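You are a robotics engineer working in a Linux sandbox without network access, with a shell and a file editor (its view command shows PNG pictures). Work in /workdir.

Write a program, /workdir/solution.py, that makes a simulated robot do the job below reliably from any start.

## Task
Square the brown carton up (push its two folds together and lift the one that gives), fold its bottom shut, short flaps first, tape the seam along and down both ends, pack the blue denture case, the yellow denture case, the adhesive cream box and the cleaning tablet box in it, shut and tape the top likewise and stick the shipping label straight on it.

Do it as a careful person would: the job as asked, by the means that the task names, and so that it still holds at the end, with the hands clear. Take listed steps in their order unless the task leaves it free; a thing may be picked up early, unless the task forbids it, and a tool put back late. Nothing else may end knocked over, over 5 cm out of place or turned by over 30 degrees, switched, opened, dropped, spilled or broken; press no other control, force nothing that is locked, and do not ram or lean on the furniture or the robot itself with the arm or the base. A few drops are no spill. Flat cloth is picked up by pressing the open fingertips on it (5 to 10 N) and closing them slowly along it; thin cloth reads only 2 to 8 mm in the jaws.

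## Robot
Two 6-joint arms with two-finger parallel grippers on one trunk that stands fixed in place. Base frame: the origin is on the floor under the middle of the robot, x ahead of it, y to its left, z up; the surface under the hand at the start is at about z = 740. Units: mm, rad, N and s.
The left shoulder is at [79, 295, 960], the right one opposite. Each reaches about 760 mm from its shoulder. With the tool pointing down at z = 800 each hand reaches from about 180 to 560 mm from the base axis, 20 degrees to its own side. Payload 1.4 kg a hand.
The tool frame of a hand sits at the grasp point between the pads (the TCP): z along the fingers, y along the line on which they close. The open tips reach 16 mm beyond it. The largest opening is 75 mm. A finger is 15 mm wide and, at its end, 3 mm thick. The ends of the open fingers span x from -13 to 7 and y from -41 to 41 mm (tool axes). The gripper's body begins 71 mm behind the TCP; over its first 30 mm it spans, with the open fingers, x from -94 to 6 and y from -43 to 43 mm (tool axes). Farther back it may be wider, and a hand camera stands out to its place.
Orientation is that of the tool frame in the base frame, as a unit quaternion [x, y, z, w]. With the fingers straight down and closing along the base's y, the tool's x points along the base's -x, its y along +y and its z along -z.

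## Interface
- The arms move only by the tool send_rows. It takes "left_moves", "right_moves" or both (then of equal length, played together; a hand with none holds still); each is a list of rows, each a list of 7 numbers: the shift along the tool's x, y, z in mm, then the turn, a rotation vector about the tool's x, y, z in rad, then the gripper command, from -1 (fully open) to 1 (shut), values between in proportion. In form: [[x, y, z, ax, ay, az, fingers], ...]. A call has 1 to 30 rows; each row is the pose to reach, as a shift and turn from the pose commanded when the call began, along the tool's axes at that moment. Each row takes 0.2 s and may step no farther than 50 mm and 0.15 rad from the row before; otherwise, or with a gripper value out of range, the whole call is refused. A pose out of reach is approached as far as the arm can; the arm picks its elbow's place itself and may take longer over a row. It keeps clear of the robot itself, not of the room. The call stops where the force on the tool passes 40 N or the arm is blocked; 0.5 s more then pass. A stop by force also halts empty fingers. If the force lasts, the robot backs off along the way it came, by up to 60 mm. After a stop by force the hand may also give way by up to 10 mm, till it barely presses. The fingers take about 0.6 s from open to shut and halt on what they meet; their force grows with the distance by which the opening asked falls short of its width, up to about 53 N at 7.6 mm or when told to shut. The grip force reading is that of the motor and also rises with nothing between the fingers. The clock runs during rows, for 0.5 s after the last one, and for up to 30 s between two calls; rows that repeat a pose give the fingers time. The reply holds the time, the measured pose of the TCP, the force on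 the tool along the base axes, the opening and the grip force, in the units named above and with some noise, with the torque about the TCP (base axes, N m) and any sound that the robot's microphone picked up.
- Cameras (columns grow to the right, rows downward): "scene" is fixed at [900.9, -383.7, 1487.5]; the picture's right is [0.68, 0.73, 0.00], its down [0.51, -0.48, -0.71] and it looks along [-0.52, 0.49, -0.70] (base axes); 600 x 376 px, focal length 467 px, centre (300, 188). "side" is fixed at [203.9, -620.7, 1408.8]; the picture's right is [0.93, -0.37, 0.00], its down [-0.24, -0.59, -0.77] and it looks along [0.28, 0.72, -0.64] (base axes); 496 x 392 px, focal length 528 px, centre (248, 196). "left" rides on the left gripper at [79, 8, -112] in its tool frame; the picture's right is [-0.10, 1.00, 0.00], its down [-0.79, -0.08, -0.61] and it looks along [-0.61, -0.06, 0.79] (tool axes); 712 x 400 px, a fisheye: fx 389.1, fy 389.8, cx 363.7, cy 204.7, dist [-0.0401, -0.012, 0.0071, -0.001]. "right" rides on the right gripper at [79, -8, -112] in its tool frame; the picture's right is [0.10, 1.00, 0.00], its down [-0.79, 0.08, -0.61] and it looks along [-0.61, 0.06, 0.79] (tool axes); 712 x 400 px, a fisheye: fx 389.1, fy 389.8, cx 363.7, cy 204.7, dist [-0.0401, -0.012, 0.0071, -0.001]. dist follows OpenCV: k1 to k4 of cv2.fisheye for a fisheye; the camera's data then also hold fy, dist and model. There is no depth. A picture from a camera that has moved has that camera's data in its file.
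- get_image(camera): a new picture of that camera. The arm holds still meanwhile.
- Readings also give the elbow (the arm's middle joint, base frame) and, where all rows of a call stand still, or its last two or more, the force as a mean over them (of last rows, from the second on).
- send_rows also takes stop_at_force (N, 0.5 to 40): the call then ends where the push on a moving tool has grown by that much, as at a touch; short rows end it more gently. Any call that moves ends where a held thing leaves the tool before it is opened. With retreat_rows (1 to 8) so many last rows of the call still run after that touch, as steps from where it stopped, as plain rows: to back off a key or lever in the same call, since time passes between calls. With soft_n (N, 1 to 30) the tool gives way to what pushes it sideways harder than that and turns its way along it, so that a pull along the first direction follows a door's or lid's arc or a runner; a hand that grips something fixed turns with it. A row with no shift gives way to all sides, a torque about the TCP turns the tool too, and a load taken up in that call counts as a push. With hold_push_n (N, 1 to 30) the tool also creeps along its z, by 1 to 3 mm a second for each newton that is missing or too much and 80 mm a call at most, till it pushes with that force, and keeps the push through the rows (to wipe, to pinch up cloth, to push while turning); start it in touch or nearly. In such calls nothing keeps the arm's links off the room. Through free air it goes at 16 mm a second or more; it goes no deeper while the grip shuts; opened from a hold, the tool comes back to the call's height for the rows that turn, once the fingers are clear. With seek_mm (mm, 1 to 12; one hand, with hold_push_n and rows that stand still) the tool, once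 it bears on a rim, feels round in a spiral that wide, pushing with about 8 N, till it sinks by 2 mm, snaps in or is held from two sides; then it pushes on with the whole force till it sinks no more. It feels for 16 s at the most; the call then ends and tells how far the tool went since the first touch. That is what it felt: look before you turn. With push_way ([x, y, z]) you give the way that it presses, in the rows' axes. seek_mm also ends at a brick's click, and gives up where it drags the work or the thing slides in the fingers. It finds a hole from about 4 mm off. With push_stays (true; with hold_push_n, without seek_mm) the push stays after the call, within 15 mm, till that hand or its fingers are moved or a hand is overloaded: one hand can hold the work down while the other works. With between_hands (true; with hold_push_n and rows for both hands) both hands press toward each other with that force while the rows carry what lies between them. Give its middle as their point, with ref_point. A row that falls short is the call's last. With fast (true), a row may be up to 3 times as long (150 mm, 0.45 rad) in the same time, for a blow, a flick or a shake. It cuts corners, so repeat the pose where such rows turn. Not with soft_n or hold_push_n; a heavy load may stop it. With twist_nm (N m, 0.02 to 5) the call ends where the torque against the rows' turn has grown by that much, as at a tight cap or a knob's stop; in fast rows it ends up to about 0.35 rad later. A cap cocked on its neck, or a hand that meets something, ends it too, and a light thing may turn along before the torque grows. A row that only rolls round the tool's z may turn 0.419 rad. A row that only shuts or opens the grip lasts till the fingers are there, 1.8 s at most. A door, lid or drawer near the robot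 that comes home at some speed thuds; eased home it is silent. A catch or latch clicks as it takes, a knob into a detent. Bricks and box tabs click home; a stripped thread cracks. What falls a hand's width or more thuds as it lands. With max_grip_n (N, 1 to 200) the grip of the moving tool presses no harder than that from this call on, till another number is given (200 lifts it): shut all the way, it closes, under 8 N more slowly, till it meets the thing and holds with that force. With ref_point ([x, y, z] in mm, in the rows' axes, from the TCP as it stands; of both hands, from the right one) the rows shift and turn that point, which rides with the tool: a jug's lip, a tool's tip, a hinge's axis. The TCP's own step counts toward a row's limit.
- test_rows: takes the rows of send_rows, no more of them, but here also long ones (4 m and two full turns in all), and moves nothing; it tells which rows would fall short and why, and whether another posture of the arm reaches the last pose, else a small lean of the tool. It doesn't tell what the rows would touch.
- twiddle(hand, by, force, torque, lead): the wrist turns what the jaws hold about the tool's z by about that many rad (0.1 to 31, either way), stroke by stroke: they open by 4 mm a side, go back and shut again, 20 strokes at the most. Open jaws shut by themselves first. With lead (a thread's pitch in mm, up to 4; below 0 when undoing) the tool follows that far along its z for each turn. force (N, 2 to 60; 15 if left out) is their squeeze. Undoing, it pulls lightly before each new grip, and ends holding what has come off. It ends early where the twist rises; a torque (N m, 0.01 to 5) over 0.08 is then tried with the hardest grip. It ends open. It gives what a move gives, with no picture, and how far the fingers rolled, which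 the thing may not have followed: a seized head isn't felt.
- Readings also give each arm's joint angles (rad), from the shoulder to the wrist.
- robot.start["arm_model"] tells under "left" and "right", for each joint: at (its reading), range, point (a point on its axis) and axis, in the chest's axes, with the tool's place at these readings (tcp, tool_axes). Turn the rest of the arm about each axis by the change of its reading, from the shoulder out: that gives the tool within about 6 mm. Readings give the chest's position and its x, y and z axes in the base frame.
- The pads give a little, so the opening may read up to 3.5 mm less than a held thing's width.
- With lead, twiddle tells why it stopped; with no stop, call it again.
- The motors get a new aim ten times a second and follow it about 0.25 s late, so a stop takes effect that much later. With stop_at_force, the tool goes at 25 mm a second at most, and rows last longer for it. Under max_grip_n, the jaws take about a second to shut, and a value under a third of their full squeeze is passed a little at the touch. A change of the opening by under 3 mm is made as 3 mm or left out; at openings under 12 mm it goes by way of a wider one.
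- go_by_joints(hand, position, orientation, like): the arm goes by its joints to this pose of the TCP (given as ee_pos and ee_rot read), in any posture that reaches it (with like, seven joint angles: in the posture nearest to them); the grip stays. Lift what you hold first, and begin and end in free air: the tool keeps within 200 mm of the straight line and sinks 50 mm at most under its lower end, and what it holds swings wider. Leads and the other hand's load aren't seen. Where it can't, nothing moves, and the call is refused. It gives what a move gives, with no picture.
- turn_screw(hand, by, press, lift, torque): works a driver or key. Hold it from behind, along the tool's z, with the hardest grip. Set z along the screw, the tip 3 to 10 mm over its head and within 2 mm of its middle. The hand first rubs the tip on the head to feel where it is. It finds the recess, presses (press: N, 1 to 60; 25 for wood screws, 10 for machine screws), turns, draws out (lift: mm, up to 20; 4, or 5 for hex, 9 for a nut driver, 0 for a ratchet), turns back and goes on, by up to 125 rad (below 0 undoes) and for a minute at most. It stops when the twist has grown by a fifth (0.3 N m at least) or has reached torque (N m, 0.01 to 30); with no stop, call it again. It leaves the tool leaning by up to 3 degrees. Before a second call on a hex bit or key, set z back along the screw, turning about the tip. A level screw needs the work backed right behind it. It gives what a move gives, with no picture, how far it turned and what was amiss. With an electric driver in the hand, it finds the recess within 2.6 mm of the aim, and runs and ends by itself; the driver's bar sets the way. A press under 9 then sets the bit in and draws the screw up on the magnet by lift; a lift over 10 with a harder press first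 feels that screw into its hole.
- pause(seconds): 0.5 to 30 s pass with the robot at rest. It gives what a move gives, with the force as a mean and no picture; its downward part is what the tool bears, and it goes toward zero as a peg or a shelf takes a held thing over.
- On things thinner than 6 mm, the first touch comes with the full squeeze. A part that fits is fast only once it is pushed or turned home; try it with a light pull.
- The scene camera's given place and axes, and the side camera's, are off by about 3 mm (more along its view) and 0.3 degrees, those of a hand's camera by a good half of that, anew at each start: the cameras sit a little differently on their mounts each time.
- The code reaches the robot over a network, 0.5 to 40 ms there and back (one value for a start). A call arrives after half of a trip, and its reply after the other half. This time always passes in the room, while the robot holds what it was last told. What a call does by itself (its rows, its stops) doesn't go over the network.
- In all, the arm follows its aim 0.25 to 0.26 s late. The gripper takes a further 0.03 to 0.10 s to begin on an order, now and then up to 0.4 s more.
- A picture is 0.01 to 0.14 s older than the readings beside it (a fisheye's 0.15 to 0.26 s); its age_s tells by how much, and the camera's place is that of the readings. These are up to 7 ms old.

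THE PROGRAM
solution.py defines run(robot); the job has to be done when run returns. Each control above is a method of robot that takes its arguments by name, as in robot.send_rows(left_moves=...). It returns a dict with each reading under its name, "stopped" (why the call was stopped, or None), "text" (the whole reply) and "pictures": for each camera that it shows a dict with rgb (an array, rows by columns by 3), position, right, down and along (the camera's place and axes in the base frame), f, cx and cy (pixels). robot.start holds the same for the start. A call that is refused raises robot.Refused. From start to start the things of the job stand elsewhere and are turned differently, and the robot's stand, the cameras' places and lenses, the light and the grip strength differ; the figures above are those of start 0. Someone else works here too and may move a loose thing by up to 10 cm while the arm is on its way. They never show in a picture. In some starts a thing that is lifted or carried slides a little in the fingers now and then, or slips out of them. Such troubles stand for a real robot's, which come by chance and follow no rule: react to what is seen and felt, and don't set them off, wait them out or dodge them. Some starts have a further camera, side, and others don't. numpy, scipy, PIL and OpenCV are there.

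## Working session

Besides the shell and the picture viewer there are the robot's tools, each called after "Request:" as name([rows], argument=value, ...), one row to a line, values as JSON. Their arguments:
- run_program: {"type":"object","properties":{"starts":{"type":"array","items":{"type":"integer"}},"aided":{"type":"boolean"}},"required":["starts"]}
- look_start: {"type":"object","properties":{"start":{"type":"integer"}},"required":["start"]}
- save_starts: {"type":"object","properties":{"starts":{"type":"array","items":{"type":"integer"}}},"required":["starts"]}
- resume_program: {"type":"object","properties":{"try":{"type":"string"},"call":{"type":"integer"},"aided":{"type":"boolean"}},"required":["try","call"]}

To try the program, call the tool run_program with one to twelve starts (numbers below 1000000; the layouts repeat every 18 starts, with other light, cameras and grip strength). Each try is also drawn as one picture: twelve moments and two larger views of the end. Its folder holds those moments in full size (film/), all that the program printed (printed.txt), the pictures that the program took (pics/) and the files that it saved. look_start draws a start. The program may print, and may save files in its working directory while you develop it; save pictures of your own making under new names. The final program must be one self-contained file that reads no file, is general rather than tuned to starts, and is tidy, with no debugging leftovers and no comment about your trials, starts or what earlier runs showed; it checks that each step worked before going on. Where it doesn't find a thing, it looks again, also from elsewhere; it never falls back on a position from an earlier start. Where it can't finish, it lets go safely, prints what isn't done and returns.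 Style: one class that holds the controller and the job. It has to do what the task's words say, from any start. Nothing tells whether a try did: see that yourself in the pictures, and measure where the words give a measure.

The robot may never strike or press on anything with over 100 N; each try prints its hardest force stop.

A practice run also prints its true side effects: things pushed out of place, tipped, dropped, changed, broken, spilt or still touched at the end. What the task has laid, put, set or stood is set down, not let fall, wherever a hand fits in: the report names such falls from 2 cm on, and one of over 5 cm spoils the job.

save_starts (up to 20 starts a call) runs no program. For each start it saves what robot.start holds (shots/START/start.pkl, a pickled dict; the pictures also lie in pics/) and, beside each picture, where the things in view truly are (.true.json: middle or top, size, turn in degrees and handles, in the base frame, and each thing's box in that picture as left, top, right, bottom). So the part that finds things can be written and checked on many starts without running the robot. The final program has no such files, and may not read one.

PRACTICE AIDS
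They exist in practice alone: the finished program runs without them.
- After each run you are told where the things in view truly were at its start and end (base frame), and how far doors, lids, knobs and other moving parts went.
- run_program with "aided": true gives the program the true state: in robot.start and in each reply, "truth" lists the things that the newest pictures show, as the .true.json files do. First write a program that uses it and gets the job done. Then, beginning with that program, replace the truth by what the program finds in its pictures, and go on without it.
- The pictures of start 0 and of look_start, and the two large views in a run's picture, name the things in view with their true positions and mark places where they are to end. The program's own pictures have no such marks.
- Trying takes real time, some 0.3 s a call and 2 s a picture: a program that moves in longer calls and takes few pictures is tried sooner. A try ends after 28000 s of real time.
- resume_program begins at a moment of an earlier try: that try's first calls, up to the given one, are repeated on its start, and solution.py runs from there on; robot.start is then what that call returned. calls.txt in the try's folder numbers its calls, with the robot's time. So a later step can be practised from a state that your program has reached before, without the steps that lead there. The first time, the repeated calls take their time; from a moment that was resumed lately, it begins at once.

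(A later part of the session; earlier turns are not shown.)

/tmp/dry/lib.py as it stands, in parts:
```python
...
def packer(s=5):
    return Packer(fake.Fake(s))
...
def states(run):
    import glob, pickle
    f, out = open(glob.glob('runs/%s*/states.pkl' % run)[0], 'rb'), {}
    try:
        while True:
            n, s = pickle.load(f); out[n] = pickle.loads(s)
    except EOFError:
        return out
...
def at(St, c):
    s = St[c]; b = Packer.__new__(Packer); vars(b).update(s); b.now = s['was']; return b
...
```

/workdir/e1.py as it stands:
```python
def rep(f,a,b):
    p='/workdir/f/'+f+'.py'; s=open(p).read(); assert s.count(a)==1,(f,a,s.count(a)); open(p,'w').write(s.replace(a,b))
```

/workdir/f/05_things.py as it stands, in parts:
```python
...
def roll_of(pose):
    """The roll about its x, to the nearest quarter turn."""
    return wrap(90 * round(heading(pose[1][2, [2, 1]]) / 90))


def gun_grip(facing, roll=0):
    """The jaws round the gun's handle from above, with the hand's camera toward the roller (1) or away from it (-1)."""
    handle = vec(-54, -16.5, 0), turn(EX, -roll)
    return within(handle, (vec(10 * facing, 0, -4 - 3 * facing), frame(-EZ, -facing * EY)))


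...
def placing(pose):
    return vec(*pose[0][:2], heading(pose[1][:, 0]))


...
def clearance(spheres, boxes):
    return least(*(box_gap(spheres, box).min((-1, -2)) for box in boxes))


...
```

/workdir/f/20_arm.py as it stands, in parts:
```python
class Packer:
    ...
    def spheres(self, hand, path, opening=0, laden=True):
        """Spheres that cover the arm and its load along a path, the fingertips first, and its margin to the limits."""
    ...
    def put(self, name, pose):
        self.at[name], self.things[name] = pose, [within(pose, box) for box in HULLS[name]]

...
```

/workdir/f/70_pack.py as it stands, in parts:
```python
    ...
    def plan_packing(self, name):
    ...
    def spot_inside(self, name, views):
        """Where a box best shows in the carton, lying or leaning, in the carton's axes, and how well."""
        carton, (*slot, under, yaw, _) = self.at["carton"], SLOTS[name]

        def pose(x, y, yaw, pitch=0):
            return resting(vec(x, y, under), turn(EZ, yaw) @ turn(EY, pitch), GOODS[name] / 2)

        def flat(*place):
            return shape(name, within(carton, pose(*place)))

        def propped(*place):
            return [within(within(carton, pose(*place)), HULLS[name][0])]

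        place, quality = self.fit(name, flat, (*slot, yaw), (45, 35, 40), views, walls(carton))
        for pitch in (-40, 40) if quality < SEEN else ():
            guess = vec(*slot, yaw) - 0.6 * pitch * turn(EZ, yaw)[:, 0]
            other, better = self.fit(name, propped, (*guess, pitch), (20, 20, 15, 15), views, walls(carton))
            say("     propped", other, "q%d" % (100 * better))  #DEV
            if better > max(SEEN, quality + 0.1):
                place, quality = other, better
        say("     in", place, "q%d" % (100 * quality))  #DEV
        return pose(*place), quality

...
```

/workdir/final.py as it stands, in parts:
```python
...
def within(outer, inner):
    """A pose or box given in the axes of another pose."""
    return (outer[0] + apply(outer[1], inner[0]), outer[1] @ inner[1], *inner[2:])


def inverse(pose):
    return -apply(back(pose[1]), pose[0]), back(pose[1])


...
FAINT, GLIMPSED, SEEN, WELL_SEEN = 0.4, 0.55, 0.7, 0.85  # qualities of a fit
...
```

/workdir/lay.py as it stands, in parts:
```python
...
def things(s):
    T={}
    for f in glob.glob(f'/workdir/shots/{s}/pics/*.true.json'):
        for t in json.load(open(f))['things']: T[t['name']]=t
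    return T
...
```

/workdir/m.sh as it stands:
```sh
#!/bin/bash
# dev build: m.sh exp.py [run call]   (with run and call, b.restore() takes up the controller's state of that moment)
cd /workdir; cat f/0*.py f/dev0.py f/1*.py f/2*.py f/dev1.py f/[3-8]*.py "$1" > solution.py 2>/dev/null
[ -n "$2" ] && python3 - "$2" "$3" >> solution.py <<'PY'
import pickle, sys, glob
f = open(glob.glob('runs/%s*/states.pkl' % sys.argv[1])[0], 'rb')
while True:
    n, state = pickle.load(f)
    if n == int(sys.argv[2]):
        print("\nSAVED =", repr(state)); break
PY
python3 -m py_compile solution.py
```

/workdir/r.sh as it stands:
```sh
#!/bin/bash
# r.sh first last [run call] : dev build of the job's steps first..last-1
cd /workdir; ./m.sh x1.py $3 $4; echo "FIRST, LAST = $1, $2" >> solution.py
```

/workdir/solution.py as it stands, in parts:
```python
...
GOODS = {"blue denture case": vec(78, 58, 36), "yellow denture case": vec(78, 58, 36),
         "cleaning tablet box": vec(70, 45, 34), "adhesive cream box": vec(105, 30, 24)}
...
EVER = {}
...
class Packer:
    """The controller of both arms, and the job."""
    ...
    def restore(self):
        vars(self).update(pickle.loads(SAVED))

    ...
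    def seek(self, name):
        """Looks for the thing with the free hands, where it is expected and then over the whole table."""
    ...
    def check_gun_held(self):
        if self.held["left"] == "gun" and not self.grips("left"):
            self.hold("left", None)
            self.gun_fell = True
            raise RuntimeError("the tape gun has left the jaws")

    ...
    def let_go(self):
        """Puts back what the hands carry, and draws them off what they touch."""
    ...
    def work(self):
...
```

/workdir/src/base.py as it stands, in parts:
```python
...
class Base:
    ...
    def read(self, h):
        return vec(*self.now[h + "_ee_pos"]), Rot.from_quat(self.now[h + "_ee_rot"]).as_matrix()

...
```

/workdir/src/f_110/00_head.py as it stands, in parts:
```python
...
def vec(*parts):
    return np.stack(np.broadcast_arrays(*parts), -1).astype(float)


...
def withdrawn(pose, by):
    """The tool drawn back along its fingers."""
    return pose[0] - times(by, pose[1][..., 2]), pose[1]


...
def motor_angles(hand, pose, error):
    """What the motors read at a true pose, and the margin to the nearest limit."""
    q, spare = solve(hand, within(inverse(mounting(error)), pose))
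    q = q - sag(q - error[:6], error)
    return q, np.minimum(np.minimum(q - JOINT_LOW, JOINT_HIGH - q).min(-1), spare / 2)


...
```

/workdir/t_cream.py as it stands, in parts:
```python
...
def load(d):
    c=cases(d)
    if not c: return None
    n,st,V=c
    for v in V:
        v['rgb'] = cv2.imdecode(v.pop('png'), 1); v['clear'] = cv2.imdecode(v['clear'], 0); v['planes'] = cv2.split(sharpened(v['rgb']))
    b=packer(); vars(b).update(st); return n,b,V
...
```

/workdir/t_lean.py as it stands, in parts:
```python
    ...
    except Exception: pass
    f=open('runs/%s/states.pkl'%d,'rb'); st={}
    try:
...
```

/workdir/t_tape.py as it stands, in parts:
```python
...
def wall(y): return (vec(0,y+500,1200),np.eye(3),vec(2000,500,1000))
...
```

```bash
cd /workdir && cat > /tmp/e.py <<'E'
exec(open('/workdir/e1.py').read())
rep('70_pack', '''        """Where a box best shows in the carton, lying or leaning, in the carton's axes, and how well."""''',
'''        """Where a box best shows in the carton, in the carton's axes, and how well. The upper box, which is in plain
        view, is also tried leaning on a wall."""''')
rep('70_pack', "(-40, 40) if quality < SEEN else ()", "(-40, 40) if quality < SEEN and under > -40 else ()")
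E
python3 /tmp/e.py; cat x1.py; ./r.sh 0 11; cat > t_x.py <<'E'
from t_cream import *
S.DBG=sys.stdout
n,b,V=load('110_start391'); C=b.at['carton']
pose,q=b.spot_inside(name,V); b.put(name,within(C,pose)); b.loud=1
spare,hand,wide,taking,setting,laid=b.plan_packing(name); np.set_printoptions(precision=2)
print(spare,hand,wide,within(inverse(C),taking)[0],within(inverse(C),taking)[1][0],within(inverse(C),setting)[1][0],sep='\n')
E
python3 t_x.py
```

```text
def run(robot):
    if "SAVED" in globals():
        b = Packer.__new__(Packer); b.restore(); b.robot, b.now = robot, {**b.was, **robot.start}
        if not hasattr(b, "held"):
            b.held, b.seat, b.load = {}, {}, {}
            for h in HANDS: b.hold(h, None)
    else:
        b = Packer(robot)
    b.work()
     propped [-41.7  19.6 119.1 -19.9] q26
     propped [-17.1 -39.3  86.   56.6] q77
     in [-17.1 -39.3  86.   56.6] q77
     left 0 0 [-15. -19.  -1.  11. -23.   6.  -0. -37.  -8.] -447.8 -325.1
     left 0 180 [ -2. -13.  -2.  12. -15. -10.  -0.   4. -16.] -103.7 -112.4
     left 180 0 [  5.   3.  -1.  -4. -25.  10.  -4. -47. -17.] -319.2 -308.2
     left 180 180 [ -0.  -3.   0.   0.   9. -10.   1.  49.  26.] 5.0 -6.7
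     right 0 0 [ -7. -19.   3.  -1. -13.   9.  -3. -49.  15.] -5.8 -15.1
     right 0 180 [-10. -45.  -2.  -4.   2.  10.   4. -47.  12.] 19.3 12.0
     right 180 0 [  8.  13.   0.  -8. -18.  -8.   1. -39.  30.] -20.5 -9.3
     right 180 180 [ -9.   1.   0.   1.  13.  -6.   5. -41.   4.] 4.1 -6.5
12.0
right
56.0
[[-22.88 -29.32 127.08]
 [-20.06 -38.91  82.18]
 [-19.2  -41.82  68.51]
 [-20.43 -37.66 133.04]]
[[-0.1  -0.99  0.06]
 [-0.97  0.08 -0.21]
 [ 0.2  -0.08 -0.98]]
[[ 0.03  1.    0.03]
 [ 0.82 -0.   -0.57]
 [-0.57  0.04 -0.82]]
```

```bash
cd /workdir && cat > x2.py <<'E'


def run(robot):
    global SAVED, FIRST, LAST
    gun = robot.start["time"] < 1000
    SAVED = SAVES[gun]
    b = Packer.__new__(Packer); b.gun_fell = b.troubled = False; b.restore(); b.robot, b.now = robot, {**b.was, **robot.start}
    b.peek = lambda *a: None
    EVER.update({n: dict(centre=np.zeros(3), tilt=0, yaw=0) for n in GOODS})
    if gun:
        FIRST, LAST = 5, 6
        try:
            b.check_gun_held()
        except RuntimeError:
            b.troubled = True
            b.let_go()
    else:
        FIRST, LAST = 7, 8
        name = "adhesive cream box"
        pose, q = b.spot_inside(name, b.seek("carton"))
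        b.put(name, within(b.at["carton"], pose))
    b.work()
E
cat > m2.sh <<'E'
cd /workdir; ./m.sh x2.py; python3 - >> solution.py <<'PY'
import pickle
out=[]
for d,c in (('110_start391',929),('110_start385',398)):
    f=open('runs/%s/states.pkl'%d,'rb')
    while True:
        n,s=pickle.load(f)
        if n==c: out.append(s); break
print("\nSAVES =",repr(out))
PY
E
chmod +x m2.sh; ./m2.sh; wc solution.py
```

```text
  2537  16069 200722 solution.py
```

Request:
resume_program(try="110_start385", call=398)

```text
start 385: the program ran to its end; ended at 748 s after 122 calls; force stops 0; side effects: none; picture: runs/111_start385/film.png
truly, at the start (base frame, mm): blue denture case middle [660.0, 177.0, 758.0], turned 103.0 degrees; brown carton inside top [397.0, 88.0, 813.0], turned -77.0 degrees; yellow denture case middle [657.0, -69.0, 758.0], turned -80.0 degrees; adhesive cream box middle [512.0, -220.0, 752.0], turned -176.0 degrees; cleaning tablet box middle [394.0, -278.0, 757.0], turned -178.0 degrees; shipping label middle [666.0, -229.0, 815.0], turned -113.0 degrees; brown carton left bottom flap middle [355.0, 103.0, 748.0], turned to 0.0 degrees (shut 90.0, open 0.0); brown carton front bottom flap middle [357.0, 78.0, 742.0], turned to 0.0 degrees (shut 90.0, open 0.0); brown carton left wall middle [432.0, 122.0, 748.0], turned to 2.0 degrees (shut 90.0, open 0.0); brown carton back bottom flap middle [388.0, -58.0, 751.0], turned to 0.0 degrees (shut 90.0, open 0.0); brown carton back wall middle [470.0, -39.0, 751.0], turned to 178.0 degrees (shut 90.0, open 0.0); brown carton left top flap middle [510.0, 140.0, 748.0], turned to 0.0 degrees (shut 90.0, open 0.0); brown carton front top flap middle [520.0, 116.0, 742.0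], turned to 0.0 degrees (shut 90.0, open 0.0); brown carton back top flap middle [552.0, -20.0, 751.0], turned to 0.0 degrees (shut 90.0, open 0.0); red tape gun middle [519.0, 323.0, 769.0], turned 3.0 degrees; label feeder middle [690.0, -239.0, 777.0], turned -113.0 degrees
truly, at the end (base frame, mm): brown carton middle [397.0, 24.0, 859.0], turned -156.0 degrees; blue denture case middle [660.0, 177.0, 758.0], turned 103.0 degrees; brown carton inside top [427.0, -41.0, 901.0], turned -156.0 degrees; yellow denture case middle [657.0, -69.0, 758.0], turned -80.0 degrees; adhesive cream box middle [512.0, -220.0, 752.0], turned -176.0 degrees; cleaning tablet box middle [394.0, -278.0, 757.0], turned -178.0 degrees; shipping label middle [666.0, -229.0, 815.0], turned -113.0 degrees; brown carton front bottom flap middle [409.0, -2.0, 929.0], turned to 52.7 degrees (shut 90.0, open 0.0); brown carton left bottom flap middle [482.0, -16.0, 905.0], turned to 87.1 degrees (shut 90.0, open 0.0); brown carton back bottom flap middle [445.0, -82.0, 930.0], turned to 50.0 degrees (shut 90.0, open 0.0); brown carton right bottom flap middle [371.0, -67.0, 905.0], turned to 86.9 degrees (shut 90.0, open 0.0); brown carton left wall middle [515.0, -2.0, 859.0], turned to 89.7 degrees (shut 90.0, open 0.0); brown carton right wall middle [338.0, -82.0, 859.0], turned to 89.7 degrees (shut 90.0, open 0.0); brown carton back wall middle [456.0, -107.0, 859.0], turned to 90.3 degrees (shut 90.0, open 0.0); brown carton front top flap middle [397.0, 23.0, 775.0], turned to 1.0 degrees (shut 90.0, open 0.0); red tape gun middle [480.0, 232.0, 789.0], turned -116.0 degrees
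truly, parts that move: brown carton left bottom flap turns from 90 (shut) to 0 (open) degrees: 0 at the start, 0 to 123.4 on the way, 87.1 at the end; brown carton front bottom flap turns from 90 (shut) to 0 (open) degrees: 0 at the start, -40.9 to 90.3 on the way, 52.7 at the end; brown carton left wall turns from 90 (shut) to 0 (open) degrees: 2 at the start, 2 to 135 on the way, 89.7 at the end; brown carton back bottom flap turns from 90 (shut) to 0 (open) degrees: 0 at the start, -40.8 to 85.8 on the way, 50 at the end; brown carton back wall turns from 90 (shut) to 0 (open) degrees: 178 at the start, 45 to 178 on the way, 90.3 at the end; brown carton left top flap turns from 90 (shut) to 0 (open) degrees: 0 at the start, 0 to 0 on the way, -0 at the end; brown carton front top flap turns from 90 (shut) to 0 (open) degrees: 0 at the start, -0.9 to 3.9 on the way, 1 at the end; brown carton back top flap turns from 90 (shut) to 0 (open) degrees: 0 at the start, -1.1 to 13.5 on the way, 0.6 at the end
Not done, as the tape gun is out of reach: shutting and taping its bottom
```

```bash
cd /workdir; ./g.sh 111 385 | head -30; cat /tmp/replay110.txt; ./r.sh 0 11; grep -n "JOINT_LOW\b.*=\|JOINT_HIGH.*=\|^PALM\|^FINGER\|^TRUNK" -A2 f/00_head.py | head -30; cat > t_x.py <<'E'
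from lib import *
st=states('111_start385'); n=sorted(st)[45]
b=packer(); vars(b).update(st[n]); g=b.at['gun']; r=roll_of(g); print(placing(g),r,placing(within(inverse(b.bench),g)))
for f in (1,-1):
    p=withdrawn(within(g,gun_grip(f,r)),vec(0,70)); s=b.spheres('left',p,55)
    print(f,motor_angles('left',p,b.error['left']),{k:round(float(clearance(s,v))) for k,v in b.things.items() if v})
E
python3 t_x.py
```

```text
 seen 406 carton q91
 seen 413 carton q89
 seen 413 gun q50
STAGE 413 624s gun rest [-109.5 237.2 -62] 23
 seen 420 gun q25
 seen 427 gun q90
 seen 434 gun q64
fallen [489.5 231.2 -111.7] -90 1 -29.0
STAGE 434 654s TROUBLE the tape gun is out of reach
 seen 441 carton q90
 seen 448 carton q89
 seen 448 gun q50
STAGE 448 669s gun rest [-106 237.5 -61.8] 24
 seen 455 gun q60
 seen 462 gun q63
fallen [487.9 234 -113.2] -90 1 -30.3
STAGE 462 684s TROUBLE the tape gun is out of reach
 seen 469 carton q91
 seen 476 carton q90
 seen 476 gun q53
STAGE 476 699s gun rest [-107.8 237.5 -61.8] 24
 seen 483 gun q60
 seen 490 gun q62
fallen [485.6 234.4 -114.1] -90 1 -29.5
STAGE 490 714s TROUBLE the tape gun is out of reach
 seen 497 carton q90
 seen 504 carton q90
 seen 504 gun q48
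STAGE 504 728s gun rest [-110 237.4 -61.9] 24
 seen 511 gun q62
110_start390 same 1061 calls, worst 0 left 0
110_start393 same 1026 calls, worst 0 left 0
110_start381 same 1178 calls, worst 0 left 0
110_start378 same 1072 calls, worst 0 left 0
110_start379 same 1123 calls, worst 0 left 0
110_start380 same 1026 calls, worst 0 left 0
110_start382 same 1156 calls, worst 0 left 0
110_start384 same 1127 calls, worst 0 left 0
110_start386 same 1066 calls, worst 0 left 0
22:JOINT_LOW = np.array([-148, -88, 2, -88, 2, -118.0])
23:JOINT_HIGH = np.array([173, 118, 175, 88, 178, 118.0])
24-STIFFNESS = rad([80, 80, 80, 10, 10, 10])  # N m for each degree
25-MOST_TORQUE = np.array([5, 6, 5, 2.5, 2.5, 1.2])
--
32:FINGER = np.array([(-3, 1.5, 14, 2), (5, 1.5, 14, 2), (-10, 3, 4, 3), (4, 3, 4, 3), (-19, 4, -6, 4), (3, 4, -6, 4),
33-                   (-27, 6, -18, 6), (1, 6, -18, 6), (-35, 8, -30, 8), (-1, 8, -30, 8), (-43, 14, -50, 14),
34-                   (-7, 14, -50, 14), (-84, 14, -63, 12)])
35:PALM = np.array([(x, y, -77, 12) for x in (-83, -44, -5) for y in (-32, 0, 32)]
36-                + [(-44, 0, z, 31) for z in (-108, -132, -156, -180)]
37-                + [(x, 0, x / 7 - 134, 9) for x in range(-12, 70, 11)] + [(86, 0, -126, 21)])
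--
40:TRUNK = [(np.array(box[:3]), EYE, np.array(box[3:])) for box in (
41-    (0, 0, 825, 190, 440, 37), (0, 0, 1200, 40, 40, 400), (60, 300, 940, 61, 52, 85), (60, -300, 940, 61, 52, 85))]
42-
[ 489.5  231.2 -111.7] -90.0 [  -3.2  210.2 -108.5]
1 (array([[-7.2, 65.3, 56.3, 69.6, 72.7, 60.9],
       [-9.8, 66.1, 39.6, 86.3, 73.2, 58.3]]), array([17.6,  1.7])) {'wall': -29, 'lever': 21, 'leaflet': 155, 'label': 428, 'gun': 9, 'blue denture case': 100, 'yellow denture case': 301, 'cleaning tablet box': 501, 'adhesive cream box': 454, 'carton': 154}
-1 (array([[  -0.5,   54.5,   70.1,   64.3,   71.5, -112.1],
       [  -3.4,   53.2,   57.2,   79.5,   72. , -115.1]]), array([5.9, 2.9])) {'wall': -38, 'lever': 43, 'leaflet': 175, 'label': 398, 'gun': 5, 'blue denture case': 102, 'yellow denture case': 280, 'cleaning tablet box': 486, 'adhesive cream box': 429, 'carton': 152}
```

```bash
cd /workdir; ls; cat m2.sh; cat x2.py; cat near.sh; ps aux | grep python | head
```

```text
__pycache__
b.sh
bench.pkl
c.sh
cal.pkl
d.sh
dbg.txt
dev.py
dg.py
dry
dry.sh
dry_old
ds.sh
e.py
e.sh
e0.py
e1.py
e10.py
e11.py
e12.py
e13.py
e14.py
e15.py
e2.py
e3.py
e4.py
e5.py
e6.py
e7.py
e8.py
e9.py
ed.py
f
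f1.py
f2.py
fake.py
final.py
final.sh
g.sh
kin.py
lay.py
lib.py
m.sh
m2.sh
mont.py
mv.py
near.sh
o1.txt
o2.txt
okbad.pkl
p.sh
pics
plot.py
r.sh
rec.py
replay.py
runs
shots
solution.py
src
start0
states.pkl
t.py
t_a.py
t_arm.py
t_b.py
t_ba.py
t_ba2.py
t_ba3.py
t_ba4.py
t_ba5.py
t_ba6.py
t_ba7.py
t_ba8.py
t_ba9.py
t_bad.py
t_bench.py
t_body.py
t_body2.py
t_body3.py
t_bw.py
t_cal.py
t_cal2.py
t_cam.py
t_col.py
t_cream.py
t_dk.py
t_dry.py
t_e.py
t_el.py
t_ends.py
t_ends2.py
t_f.py
t_first.py
t_fix.py
t_flatq.py
t_fr.py
t_fr2.py
t_fr3.py
t_fw.py
t_grip.py
t_gs.py
t_gun.py
t_hold.py
t_ik.py
t_j.py
t_kp.py
t_lab.py
t_lay.py
t_lean.py
t_lo.py
t_loc.py
t_n.py
t_ov.py
t_own.py
t_p2.py
t_pack.py
t_pi.py
t_pic.py
t_pk.py
t_pnp.py
t_reach.py
t_rec.py
t_rect.py
t_rip.py
t_ro.py
t_rp.py
t_see.py
t_see2.py
t_see3.py
t_sq.py
t_st.py
t_stop.py
t_tape.py
t_tape2.py
t_tk.py
t_tp.py
t_tr.py
t_tu.py
t_turn.py
t_v.py
t_w.py
t_why.py
t_wm.py
t_x.py
t_z.py
v
wrap.py
x0.py
x1.py
x2.py
x2h.py
x3.py
x4.py
x4h.py
x5.py
x6.py
x7.py
x8.py
z.py
cd /workdir; ./m.sh x2.py; python3 - >> solution.py <<'PY'
import pickle
out=[]
for d,c in (('110_start391',929),('110_start385',398)):
    f=open('runs/%s/states.pkl'%d,'rb')
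    while True:
        n,s=pickle.load(f)
        if n==c: out.append(s); break
print("\nSAVES =",repr(out))
PY


def run(robot):
    global SAVED, FIRST, LAST
    gun = robot.start["time"] < 1000
    SAVED = SAVES[gun]
    b = Packer.__new__(Packer); b.gun_fell = b.troubled = False; b.restore(); b.robot, b.now = robot, {**b.was, **robot.start}
    b.peek = lambda *a: None
    EVER.update({n: dict(centre=np.zeros(3), tilt=0, yaw=0) for n in GOODS})
    if gun:
        FIRST, LAST = 5, 6
        try:
            b.check_gun_held()
        except RuntimeError:
            b.troubled = True
            b.let_go()
    else:
        FIRST, LAST = 7, 8
        name = "adhesive cream box"
        pose, q = b.spot_inside(name, b.seek("carton"))
        b.put(name, within(b.at["carton"], pose))
    b.work()
#!/bin/bash
# near.sh RUN : near misses in the replayed dbg files
for d in runs/$1_*; do s=${d##*start}; echo "== $s L$((s%18)) $(grep -E 'TAPED' $d/dbg.txt | cut -c7- | tr -d ' ' | tr '\n' ' ') fetches $(grep -c ^fetch $d/dbg.txt) low: $(grep ^fetch $d/dbg.txt | awk '$3<1{printf "%s ",$3}')"
grep -E "TROUBLE|MISSED|BLOCKED|GIVEWAY|REGRIP|FAILED|CRASH|TEXT.*(reach|force|blocked|thud)" $d/dbg.txt | cut -c1-110 | tr '\n' ';'
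grep -E "seen.* q([0-7][0-9]|[0-9]|-[0-9]+)$" $d/dbg.txt | tr '\n' ';' | sed 's/ *seen//g'; echo; done
agent     8407  0.0  0.0   4320  2676 ?        S    02:46   0:00 grep python
```

```bash
cd /workdir; cat f/60_gun.py
```

```text
    # The tape gun

    def gun_reach(self, gun, *facings, roll=0):
        """How much room the left hand has to take the gun those ways round."""
        grips = joined(*(withdrawn(within(gun, gun_grip(facing, roll)), vec(0, 70)) for facing in facings))
        return self.gaps(self.spheres("left", grips, 55), self.room("gun"), table=TABLE - 20).min(-1)

    def take_gun(self, facing, roll=0):
        def plan():
            if self.gun_reach(self.at["gun"], facing, roll=roll) < -18:
                raise RuntimeError("the tape gun is out of reach")
            return "left", 55, withdrawn(within(self.at["gun"], gun_grip(facing, roll)), vec(70, 30, 0))

        for _ in range(4):
            _, path = self.approach("gun", plan)
            self.gun_home = self.gun_home or self.at["gun"]
            self.follow(15, left=row(path, [0, 1]))
            self.move(5, left=row(path, 2))
            self.show("at gun", "l", self.at["gun"])  #DEV
            for squeeze in 7, 14, 25, 38, 200:  # by degrees, so that the heavy gun comes straight without a jolt
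                self.jaws("left", 0, max_grip_n=squeeze)
            high = (self.pose("left")[0] - self.goal["left"][0]) * EZ
            self.hold("left", "gun", shifted(inverse(gun_grip(facing, roll)), high))
            out = way_out("gun", self.at["gun"])
            say("out", out) if any(out) else 0  #DEV
            self.follow(18, left=shifted(row(path, 2), vec(*out, vec(4, 70) if any(out) else 70)))
            if self.grips("left"):
                return
            self.hold("left", None)
            self.move(left=row(path, 0))
            self.seek("gun")
        raise RuntimeError("the tape gun can't be taken")

    def check_gun_held(self):
        if self.held["left"] == "gun" and not self.grips("left"):
            self.hold("left", None)
            self.gun_fell = True
            raise RuntimeError("the tape gun has left the jaws")

    def check_gun(self, views):
        """Sees with the hand's own camera how far the gun has slid in the jaws, and with the other's how its roller
        has swung. Tells whether it sits well enough for taping."""
        def seat(slid, sunk, swung):
            return within((vec(slid, 0, sunk), turn(EY, swung)), self.seat["left"])

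        def seen(name, *off):
            return shape(name, within(self.pose("left"), seat(*off)))

        self.check_gun_held()
        own, other = ([{**view, "clear": view["clear nearby"]}] for view in views[:2])
        (slid, *_), quality = self.fit("gun", lambda *off: seen("gun", *off), (0, 0, 0), (12, 6, 12), own, [])
        slid *= quality > FAINT
        first = quality  #DEV
        fits = (self.fit("tape", lambda swung: seen("tape", slid, 0, swung), [guess], [span], other, [])
                for guess, span in ((0, 7), (-19, 12)))
        swung = next((found[0] for found, quality in fits if quality > GLIMPSED), 0)
        if abs(swung) < 6:
            self.hold("left", "gun", seat(slid, 0, swung))
        g, t = within(self.pose("left"), self.seat["left"]), TRUTH.get("red tape gun")  #DEV
        e0, e1 = ((vec(*t["centre"]) - g[0]) @ g[1], (vec(*t["handles"][0]) - g[0]) @ g[1]) if t else (EX, -EX)  #DEV
        say("  held", self.calls, slid, "q%d" % (100 * first), swung, "true x", e0[0] - 2.4, "roller", e0[2] + (e0[2] - e1[2]) * 142 / (e0[0] - e1[0]))  #DEV
        return abs(swung) < 6

    def right_gun(self):
        """Finds the fallen gun and tips it over until it lies on its proper side. Gives the easier way to take it."""
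        def tipped(*where):
            return within(within(self.bench, level(*where, SHAPES["gun"][1])), stance(TIPPING[roll]))

        def score(*where):
            gun, room = tipped(*where), self.room()
            arm = self.spheres("left", withdrawn(self.holding("left", gun), vec(0, 70)), 65, laden=False)
            laid = spheres_at(gun, GUN_SPHERES)
            return least(self.gaps(arm, room, table=TABLE - 20).min(-1), clearance(laid, room) - 25,
                         self.on_bench(laid) - 25)

        self.seek("gun")
        for _ in range(4):
            self.seek("gun")
            roll = roll_of(self.at["gun"])
            facing = max((-1, 1), key=lambda facing: self.gun_reach(self.at["gun"], facing, roll=roll))
            say("fallen", placing(self.at["gun"]), roll, facing, self.gun_reach(self.at["gun"], facing, roll=roll))  #DEV
            if not roll:
                return facing
            self.take_gun(facing, roll)
            where, _ = search(score, (-110, 130), (0, 340), (-180, 180))
            say("tip", where, search.best)  #DEV
            self.make_way("left", self.holding("left", tipped(*where)))
            self.lay("left", tipped(*where))
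        raise RuntimeError("the tape gun doesn't lie on its side")

    def ready_gun(self):
        """Lays the gun where the left hand can take it the other way round, as it must for taping."""
        def score(*where):
            gun = within(self.bench, level(*where, SHAPES["gun"][1]))
            laid = spheres_at(gun, GUN_SPHERES)
            spare = least(self.gun_reach(gun, 1, -1), clearance(laid, self.room("gun")),
                          self.on_bench(spheres_at(gun, GUN_SPHERES[3:])), 15)
            aside = ((laid[0] - self.bench[0]) @ self.bench[1][:, 1]).min((-1, -2))
            return spare + aside / 10

        if self.gun_home is None or self.gun_fell or self.gun_reach(self.at["gun"], 1) < -4:
            where, _ = search(score, (-110, 80), (150, 340), (-90, -10))
            self.stage("gun rest %s %d" % (where, search.best))  #DEV
            self.take_gun(self.right_gun() if self.gun_fell else -1)
            self.gun_fell = False
            self.lay("left", within(self.bench, level(*where, SHAPES["gun"][1])))

    def return_gun(self):
        self.stage("return gun")  #DEV
        if self.gun_fell:
            self.ready_gun()
        self.take_gun(-1)
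        self.lay("left", self.gun_home)
        self.seek("gun")
        if apart(self.at["gun"], self.gun_home) > 25:
            raise RuntimeError("the tape gun isn't back in its place")

    def taping_room(self, carton, swing):
        """How much room the gun and the left arm have along the seam."""
        gun, room = gun_on(carton, *np.vstack(list(SEAM.values())).T[:3], swing), self.room("carton")
        arm = self.spheres("left", within(gun, gun_grip(1)), laden=False)
        return least(self.gaps(arm, room).min(-1), clearance(spheres_at(gun, GUN_SPHERES), room))

    def taping_place(self):
        """A place for the carton, at which the left hand can draw the gun over it and the right hand can hold it.
        Once the carton is packed, the place also leaves room to fetch the label."""
        room, high = self.room("carton"), self.at["carton"][0][2]
        grips = joined(*(within(self.at["gun"], gun_grip(facing)) for facing in (1, -1)))
        taking = all_of(self.spheres("left", grips, 55, laden=False))

        def score(x, y, yaw, swing, *peel):
            place = level(x, y, yaw, high)
            holding = across_seam(place, vec(15, 15, -15), vec(-30, 92, 14), vec(60, 50, 0), vec(58, 38, 38))
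            holder = self.gaps(self.spheres("right", holding, 14), room).min(-1)
            gaps = vec(self.taping_room(place, swing) + 5, holder + 12, self.carton_room(x, y, yaw),
                       clearance(taking, [body(place, 100)])).clip(max=35)
            label = least(self.labelling_room(place, 35, *peel) - 5, 0) if peel else 0
            cramped = (425 - np.hypot(x - 60, y + 300)).clip(0) / 2 + (-45 - y).clip(0) / 3
            unusual = np.hypot(x - 390, y - 40) / 20 + abs(yaw - 28) / 5 + abs(holder_skew(place)) / 1.5 + swing
            if len(x) == 1: say("   ", gaps[0], label, cramped[0])  #DEV
            return gaps.min(-1) + gaps.mean(-1) + label - (cramped + unusual)[:, 0]

        bounds = (300, 500), (-120, 260), (0, 45), (0, 12), *(LABEL_GRIPS if self.load else ())
        where, _ = search(score, *bounds, crowd=16 * len(bounds), rounds=14)
        say("station", where, search.best); score(*where[:, None, None])  #DEV
        return level(*where[:3], high)

    def tape(self):
        """Draws the gun up the near end, along the seam and down the far end, and tips it there to cut.
        Tells how often the tape was heard to run on each of the three."""
        def gun(*where):
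            swings = np.arange(13)
            swing = np.argmax(least(self.taping_room(self.at["carton"], swings[:, None]), 10) - swings / 2)
            self.swing = swing  #DEV
            return self.holding("left", gun_on(self.at["carton"], *where, swing))

        def roll(part):
            self.heard, roller = "", within(self.seat["left"], (ROLLER, EYE))[0]
            for *where, along, up in SEAM[part]:
                self.press("left", self.at["carton"][1] @ vec(along, 0, up), roller)
                self.follow(12 if along or up else 25, left=gun(*where))
                self.show("tape", "l", self.at["carton"])  #DEV
                self.check_gun_held()
                if self.behind("left") > 40:
                    raise RuntimeError("the tape gun doesn't go along the seam")
            sounds.append(self.heard.replace("heard: ", "").replace("rip", "r").replace("snap", "S")); say("swing", self.swing) if self.swing and "end" in part else 0  #DEV
            return self.heard.count("rip")

        def bring():
            for _ in range(4):
                self.travel("left", gun(*SEAM["near end"][0][:3]))
                self.settle(*HANDS, rounds=1)
                views = self.look()
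                if self.check_gun(views):
                    return self.spot_carton(views[1:])
                self.stage("REGRIP")  #DEV
                self.lay("left", self.at["gun"])
                self.take_gun(1)
            raise RuntimeError("the tape gun droops in the jaws")

        sounds = []  #DEV
        near = top = 0
        for spare in 2, 1, 0:
            bring()
            near += roll("near end")
            reached = within(inverse(self.at["carton"]), (self.point("left", self.push["left"][1]), EYE))[0]
            shoved = np.clip(reached[0] - SEAM["near end"][-1][0], 0, 12)
            self.put_carton(within(self.at["carton"], (shoved * EX, EYE)))
            top += roll("near top")
            if top > 1 and near * ("snap" not in self.heard) >= spare:
                break
            self.relax("left")
            self.move(left=gun(vec(-40, -40, -135), vec(64, 85, 85), 85))
        else:
            raise RuntimeError("the tape doesn't stick")
        self.lift_off()
        top += roll("top")
        self.move(right=across_seam(self.at["carton"], -15, vec(100, 14), vec(50, 25)))
        self.follow(12, right=across_seam(self.at["carton"], -15, 14, 3))
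        self.press("right", -11 * EZ, HEEL)
        self.settle("right", rounds=1)
        self.spot_carton(self.look("right", *self.offset))
        far = roll("far end") + roll("cut")
        self.relax("left")
        self.move(left=gun(vec(114, 150, 150), vec(7, 7, 90), 58))
        self.lift_off()
        say("TAPED", " / ".join(sounds))  #DEV
        return vec(near, top, far)

    def close_end(self):
        """Shuts and tapes the upper end; goes over it again while tape is missing and more still sticks."""
        laid = 0
        for _ in range(3):
            self.ready_gun()
            self.shut_end()
            self.stage("take gun")  #DEV
            self.take_gun(1)
            self.stage("tape")  #DEV
            more = self.tape()
            laid += more
            self.lay("left", self.at["gun"])
            self.seek("carton")
            if self.upper.min() > 70 and all(laid >= ((2, 10, 2) if more.any() else (1, 7, 1))):
                return self.put_carton(self.at["carton"], np.full(4, 90))
        raise RuntimeError("the tape doesn't hold")
```

```bash
cd /workdir; ./near.sh 110; ./r.sh 0 11; python3 t_ends2.py 110; cp v/a.png v/ends2.png; python3 t_ends.py 110; cp v/a.png v/ends1.png
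```

```text
== 378 L0 rrr/rrr/rrrrrrrr/rrr/S rrr/rr/rrrrrrrr/rr/S,rS  fetches 2 low: 

== 379 L1 rrr/rrr/rrrrrrrr/rr/S rrr/rrr/rrrrrrr/rr/S,rrS  fetches 2 low: -0.6 
 546 yellow q60;
== 380 L2 rrr/rrr/rrrrrrrr/rr/S rrr/rrr/rrrrrrrr/rrr/S,rS  fetches 0 low: 

== 381 L3 rrr/rr/rrrrrrrr/rr/S rrr/r/Srrr/rrr/rrrrrrrr/rr/S,rS  fetches 2 low: -8.8 -6.8 
MISSED 74.4; 558 yellow q55;
== 382 L4 rrr/rrr/rrrrrrrr/rr/S rS,rr/rrr/rrrrrrrr/rr/S,rrS  fetches 3 low: 0.5 -10.1 
TEXT 693 left hand out of reach, approached as far as the arm can: row 16 (row 16: the arm would meet the othe;
== 384 L6 rrr/rr/rrrrrrrr/rr/S rrr/rrr/rrrrrrrr/rrr/S,rS  fetches 0 low: 
STAGE 875 1251s REGRIP; 966 carton q50;
== 385 L7  fetches 0 low: 
STAGE 365 558s REGRIP;GIVEWAY 399 46.1;GIVEWAY 401 47.5;STAGE 402 621s TROUBLE the left arm is stopped on its way;GIVEWAY 402 48.2;BLOCKED 470 34.8;BLOCKED 477 46.7;TEXT 521 left hand out of reach, approached as far as the arm can: row 27 (row 27: the arm would meet the othe;TEXT 529 left hand out of reach, approached as far as the arm can: row 1 (row 1: the arm would meet the other ;BLOCKED 530 0.0;BLOCKED 534 27.0;BLOCKED 535 27.3;BLOCKED 536 32.5;BLOCKED 544 44.7;STAGE 544 782s TROUBLE the tape gun doesn't go along the seam;GIVEWAY 544 44.7;TEXT 619 stopped in row 1 (left hand): the arm was blocked (arm near the other arm); the commanded pose is now;BLOCKED 638 31.7;BLOCKED 644 25.1;BLOCKED 647 27.9;BLOCKED 661 26.8;BLOCKED 662 27.2;BLOCKED 663 31.6;BLOCKED 672 26.0;BLOCKED 686 29.7;BLOCKED 687 29.6;BLOCKED 688 32.2;BLOCKED 696 27.6;BLOCKED 697 39.2;STAGE 698 949s TROUBLE the tape doesn't stick;BLOCKED 700 51.2;BLOCKED 761 25.9;BLOCKED 768 50.3;BLOCKED 837 39.5;BLOCKED 838 45.2;STAGE 838 1140s TROUBLE the tape gun doesn't go along the seam;GIVEWAY 838 45.2;STAGE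 852 1170s FAILED the left arm is stopped on its way;STAGE 852 1170s TROUBLE the tape gun is out of reach;STAGE 862 1186s TROUBLE the tape gun is out of reach;STAGE 871 1194s TROUBLE the tape gun is out of reach;STAGE 880 1201s TROUBLE the tape gun is out of reach; 413 gun q26; 438 gun q37; 444 gun q31; 450 gun q67; 453 gun q48; 459 gun q48; 465 gun q68; 484 gun q49; 490 gun q67; 493 gun q55; 499 gun q48; 505 gun q67; 565 gun q33; 590 gun q53; 596 gun q52; 602 gun q74; 716 gun q50; 742 gun q65; 748 gun q75; 751 gun q56; 757 gun q69; 775 gun q51; 781 gun q76; 784 gun q47; 790 gun q51; 796 gun q76; 862 gun q55; 871 gun q54; 880 gun q54;
== 386 L8 rrr/rr/rrrrrrrr/rr/S rrr/rr/rrrrrrrr/rr/S,rrS  fetches 1 low: -6.0 

== 388 L10 rrr/rr/rrrrrrrr/rrr/S  fetches 0 low: 

== 390 L12 r/S,rrr/rrr/rrr/rrrrrrrr/rr/S rrr/rrr/rrrrrrr/rr/S,rS  fetches 0 low: 
 634 yellow q52;
== 391 L13 rrr/rrrr/rrrrrrrr/rr/S  fetches 6 low: 
BLOCKED 1076 31.2;BLOCKED 1108 26.1;BLOCKED 1109 34.0;BLOCKED 1111 40.2;BLOCKED 1165 26.0;BLOCKED 1195 25.0;STAGE 1228 1809s TROUBLE the tape doesn't stick;GIVEWAY 1240 26.6;STAGE 1387 1974s TROUBLE the tape doesn't stick;STAGE 1544 2136s TROUBLE the tape doesn't stick;BLOCKED 1569 25.9;BLOCKED 1576 47.5;STAGE 1734 2348s TROUBLE the tape doesn't stick;STAGE 1748 2375s FAILED the tape doesn't stick; 576 yellow q63; 929 carton q78; 1065 carton q79; 1142 carton q74; 1173 carton q77; 1298 carton q79; 1330 carton q79; 1430 carton q79; 1455 carton q66; 1487 carton q69; 1519 carton q70; 1645 carton q79; 1677 carton q79; 1709 carton q77;
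== 393 L15 rrr/rrr/rrrrrrrr/rr/S rr/rrr/rrrrrrrr/rrr/S,rrS  fetches 0 low: 

378 [6, 3, 5, 6] [9, 5, 8] rrr/rrr/rrrrrrrr/rrr/S
379 [5, 6, 5, 6] [11, 6, 7] rrr/rrr/rrrrrrrr/rr/S
380 [6, 5, 5, 7] [6, 5, 5] rrr/rrr/rrrrrrrr/rr/S
381 [6, 6, 6, 8] [9, 4, 5] rrr/rr/rrrrrrrr/rr/S
382 [5, 4, 4, 6] [11, 9, 11] rrr/rrr/rrrrrrrr/rr/S
384 [6, 6, 7, 7] [10, 3, 8] rrr/rr/rrrrrrrr/rr/STraceback (most recent call last):
  File "/workdir/t_ends2.py", line 7, in <module>
    head=txt[:txt.index('\nplan ')]; k=head.rindex('TAPED')
              ~~~~~~~~~^^^^^^^^^^^
ValueError: substring not found
Traceback (most recent call last):
  File "/workdir/t_ends.py", line 7, in <module>
    after=int(re.findall(r'seen (\d+) carton',txt[txt.rindex('TAPED'):])[0])-4; row_=[]
                                                  ~~~~~~~~~~^^^^^^^^^
ValueError: substring not found
```

```bash
cd /workdir; grep -n -i -B1 -A12 "STANCES\|def gun_grip\|def stance\|def roll_of" f/05_things.py | head -120; cat t_x.py
```

```text
58-# For each of those rolls: the gun's slope on the table, and how much higher it is than on its side.
59:STANCES = {0: (0, 0), -30: (8, 20), -90: (21, 21), -105: (18, 27), -180: (0, -2), 30: (0, 26), 90: (6, 15)}
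60-
61-# The roller's way over the carton: along, up, the gun's slope, and its push along and up.
62-SEAM = {
63-    "near end": [(-135, 70, 82, 0, 0), (-122, 6, 82, 0, 0), (-111, 6, 82, 0, 0),
64-                 (-110, 6, 82, 4.5, 0), (-110, 9, 82, 4.5, 0), (-110, 42, 88, 4.5, 0)],
65-    "near top": [(-111, 42, 88, 0, 0), (-118, 48, 88, 0, 0), (-112, 73, 88, 0, 0), (-86, 73, 88, 0, 0),
66-                 (-84, 64, 88, 0, 0), (-84, 63, 88, 0, -5), (-40, 63, 85, 0, -5)],
67-    "top": [(86, 63, 42, 0, -6), (86, 64, 42, 0, 0)],
68-    "far end": [(97, 71, 40, 0, 0), (121, 64, 36, 0, 0), (121, 40, 36, 0, 0), (111, 38, 36, 0, 0),
69-                (110, 38, 36, -4.5, 0), (110, 7, 36, -4.5, 0), (110, 4, 36, -4.5, 0)],
70-    "cut": [(112, 7, 62, -4, 0)],
71-}
--
73-
74:def stance(roll):
75:    slope, higher = STANCES[roll]
76-    return higher * EZ, turn(EY, -slope) @ turn(EX, roll)
77-
78-
79:def roll_of(pose):
80-    """The roll about its x, to the nearest quarter turn."""
81-    return wrap(90 * round(heading(pose[1][2, [2, 1]]) / 90))
82-
83-
84:def gun_grip(facing, roll=0):
85-    """The jaws round the gun's handle from above, with the hand's camera toward the roller (1) or away from it (-1)."""
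86-    handle = vec(-54, -16.5, 0), turn(EX, -roll)
87-    return within(handle, (vec(10 * facing, 0, -4 - 3 * facing), frame(-EZ, -facing * EY)))
88-
89-
90-def gun_on(carton, along, up, slope, swing):
91-    """The gun with its roller at that place over the seam. Toward the ends it swings sideways, to ease the arm."""
92-    axes = turn(EZ, swing * along / 110) @ frame(EY, vec(-sin(slope), 0, cos(slope)))
93-    return within(carton, tool_at(vec(along, 0, up), axes, ROLLER))
94-
95-
96-GOODS = {"blue denture case": vec(78, 58, 36), "yellow denture case": vec(78, 58, 36),
from lib import *
st=states('111_start385'); n=sorted(st)[45]
b=packer(); vars(b).update(st[n]); g=b.at['gun']; r=roll_of(g); print(placing(g),r,placing(within(inverse(b.bench),g)))
for f in (1,-1):
    p=withdrawn(within(g,gun_grip(f,r)),vec(0,70)); s=b.spheres('left',p,55)
    print(f,motor_angles('left',p,b.error['left']),{k:round(float(clearance(s,v))) for k,v in b.things.items() if v})
```

```bash
cd /workdir; cat t_ends2.py; cat t_ends.py; sleep 30; ps aux | grep replay | head -3; sed -n 40,60p f/05_things.py
```

```text
"""t_ends2.py RUN... : both ends with the bottom strip alone -> v/a.png"""
from lib import *
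import glob, re
tiles=[]
for d in sorted(sum((glob.glob('runs/%s*'%r) for r in sys.argv[1:]),[])):
    run=d[5:]; St=states(run); V=views(run); txt=open(d+'/dbg.txt').read()
    head=txt[:txt.index('\nplan ')]; k=head.rindex('TAPED')
    after=int(re.findall(r'seen (\d+) carton',head[k:])[0])
    rows_=re.findall(r'tape \|l \[ *(-?\d+)\. +(-?\d+)\. +(-?\d+)\.\].*F \[ *(-?\d+)',head[head[:k].rindex('held'):k])
    near=[int(z) for x,y,z,f in rows_ if int(x)<-100 and int(z)<25]; far=[int(z) for x,y,z,f in rows_ if int(x)>100 and int(z)<25]
    print(run[-3:],near,far,head[k:].split('\n')[0][6:].replace(' ',''))
    row_=[]
    for pts,nrm in ((vec(-98,*np.meshgrid(np.arange(45,-45,-1.),np.arange(58,-56,-1.))),-EX),(vec(98,*np.meshgrid(np.arange(-45,45,1.),np.arange(58,-56,-1.))),EX)):
        best=(0.03,np.zeros((*pts.shape[:2],3),np.uint8))
        for v in V:
            s5=St[min(v['call']+(5 if v['call']<=after else 0),max(St))]
            if v['call']<after-4 or len(s5['load'])==4: continue
            c=s5['at']['carton']
            if c[1][2,2]<0.9: continue
            if s5['lower'].min()>70: c=c[0],c[1]@turn(EX,180)
            P=within(c,(pts,EYE))[0]; px=to_pixels(v,P).astype(np.float32); ray=v['pose'][0]-P.mean((0,1))
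            s=(unit(ray)@c[1]@nrm)*sample(v['clear'],px[::6,::6]).mean()**3*v['focal'][0]/size(ray)
            if s>best[0]: best=(s,cv2.remap(v['rgb'],px[...,0],px[...,1],cv2.INTER_CUBIC))
        im=best[1].astype(float); row_.append(np.uint8((im*150/np.median(im[...,0]).clip(30)).clip(0,255)))
    t=np.hstack(row_+[np.zeros((114,8,3),np.uint8)]); cv2.putText(t,run[-3:],(2,108),0,0.5,(255,255,255),2); t[58,::3]=255; tiles.append(np.vstack([t,t[:5]*0]))
sheet(tiles,6)
"""t_ends.py RUN... : the finished carton's ends and top, rectified from the best stored views -> v/a.png"""
from lib import *
import glob, re
tiles=[]
for d in sorted(sum((glob.glob('runs/%s*'%r) for r in sys.argv[1:]),[])):
    run=d[5:]; St=states(run); V=views(run); txt=open(d+'/dbg.txt').read()
    after=int(re.findall(r'seen (\d+) carton',txt[txt.rindex('TAPED'):])[0])-4; row_=[]
    for name,pts,nrm,first in (('near',vec(-98,*np.meshgrid(np.arange(55,-55,-1.),np.arange(58,-56,-1.))),-EX,after),
                         ('top',vec(*np.meshgrid(np.arange(-105,105,1.4),np.arange(79.5,-80,-1.4)),50),EZ,V[-1]['call']-60),
                         ('far',vec(98,*np.meshgrid(np.arange(-55,55,1.),np.arange(58,-56,-1.))),EX,after)):
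        best=(-9,np.zeros((*pts.shape[:2],3),np.uint8))
        for v in V:
            if v['call']<first: continue
            c=St[min(v['call']+5,max(St))]['at']['carton']; P=within(c,(pts,EYE))[0]; px=to_pixels(v,P).astype(np.float32); ray=v['pose'][0]-P.mean((0,1))
            s=(unit(ray)@c[1]@nrm)*sample(v['clear'],px[::6,::6]).mean()**3*v['focal'][0]/size(ray)
            if s>best[0]: best=(s,cv2.remap(v['rgb'],px[...,0],px[...,1],cv2.INTER_CUBIC))
        im=best[1].astype(float); row_.append(np.uint8((im*150/np.median(im[...,0]).clip(30)).clip(0,255)))
    t=np.hstack(row_+[np.zeros((114,8,3),np.uint8)]); cv2.putText(t,run[-3:],(2,108),0,0.5,(255,255,255),2); tiles.append(np.vstack([t,t[:5]*0]))
sheet(tiles,4)
agent     8799  0.0  0.0   4320  2660 ?        S    02:48   0:00 grep replay
    return tool_at(heel, axes @ turn(EZ, -excess), HEEL)


def body(carton, above=48):
    """The standing carton's box from the table up to that height over its middle."""
    below = carton[0][..., 2].max() - TABLE
    return within(carton, (vec(0, 0, (above - below) / 2), EYE, vec(97, 72, (above + below) / 2)))


# The tape gun's axes: x toward its roller, y toward its roll, z up as it lies.
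ROLLER = vec(142, -47, 0)
GUN_WEIGHT = 4.7
GUN_SPHERES = np.array([(x, -15, 0, 18) for x in (-140, -112, -84, -56)]
                       + [(35, 12, 0, 56), (-20, -15, -10, 22), (95, -30, -22, 12), (125, -25, 0, 14)]
                       + [(142, -47, z, 13) for z in (-17, 0, 17)])
DROOPED_ROLLER = np.array([(120, -25, -60, 14), (132, -47, -75, 13)])
# The rolls at which a fallen gun may stand, each with the roll from which it tips on toward its proper side.
TIPPING = {0: 0, -90: -30, 90: 30, -180: -105}
# For each of those rolls: the gun's slope on the table, and how much higher it is than on its side.
STANCES = {0: (0, 0), -30: (8, 20), -90: (21, 21), -105: (18, 27), -180: (0, -2), 30: (0, 26), 90: (6, 15)}
```

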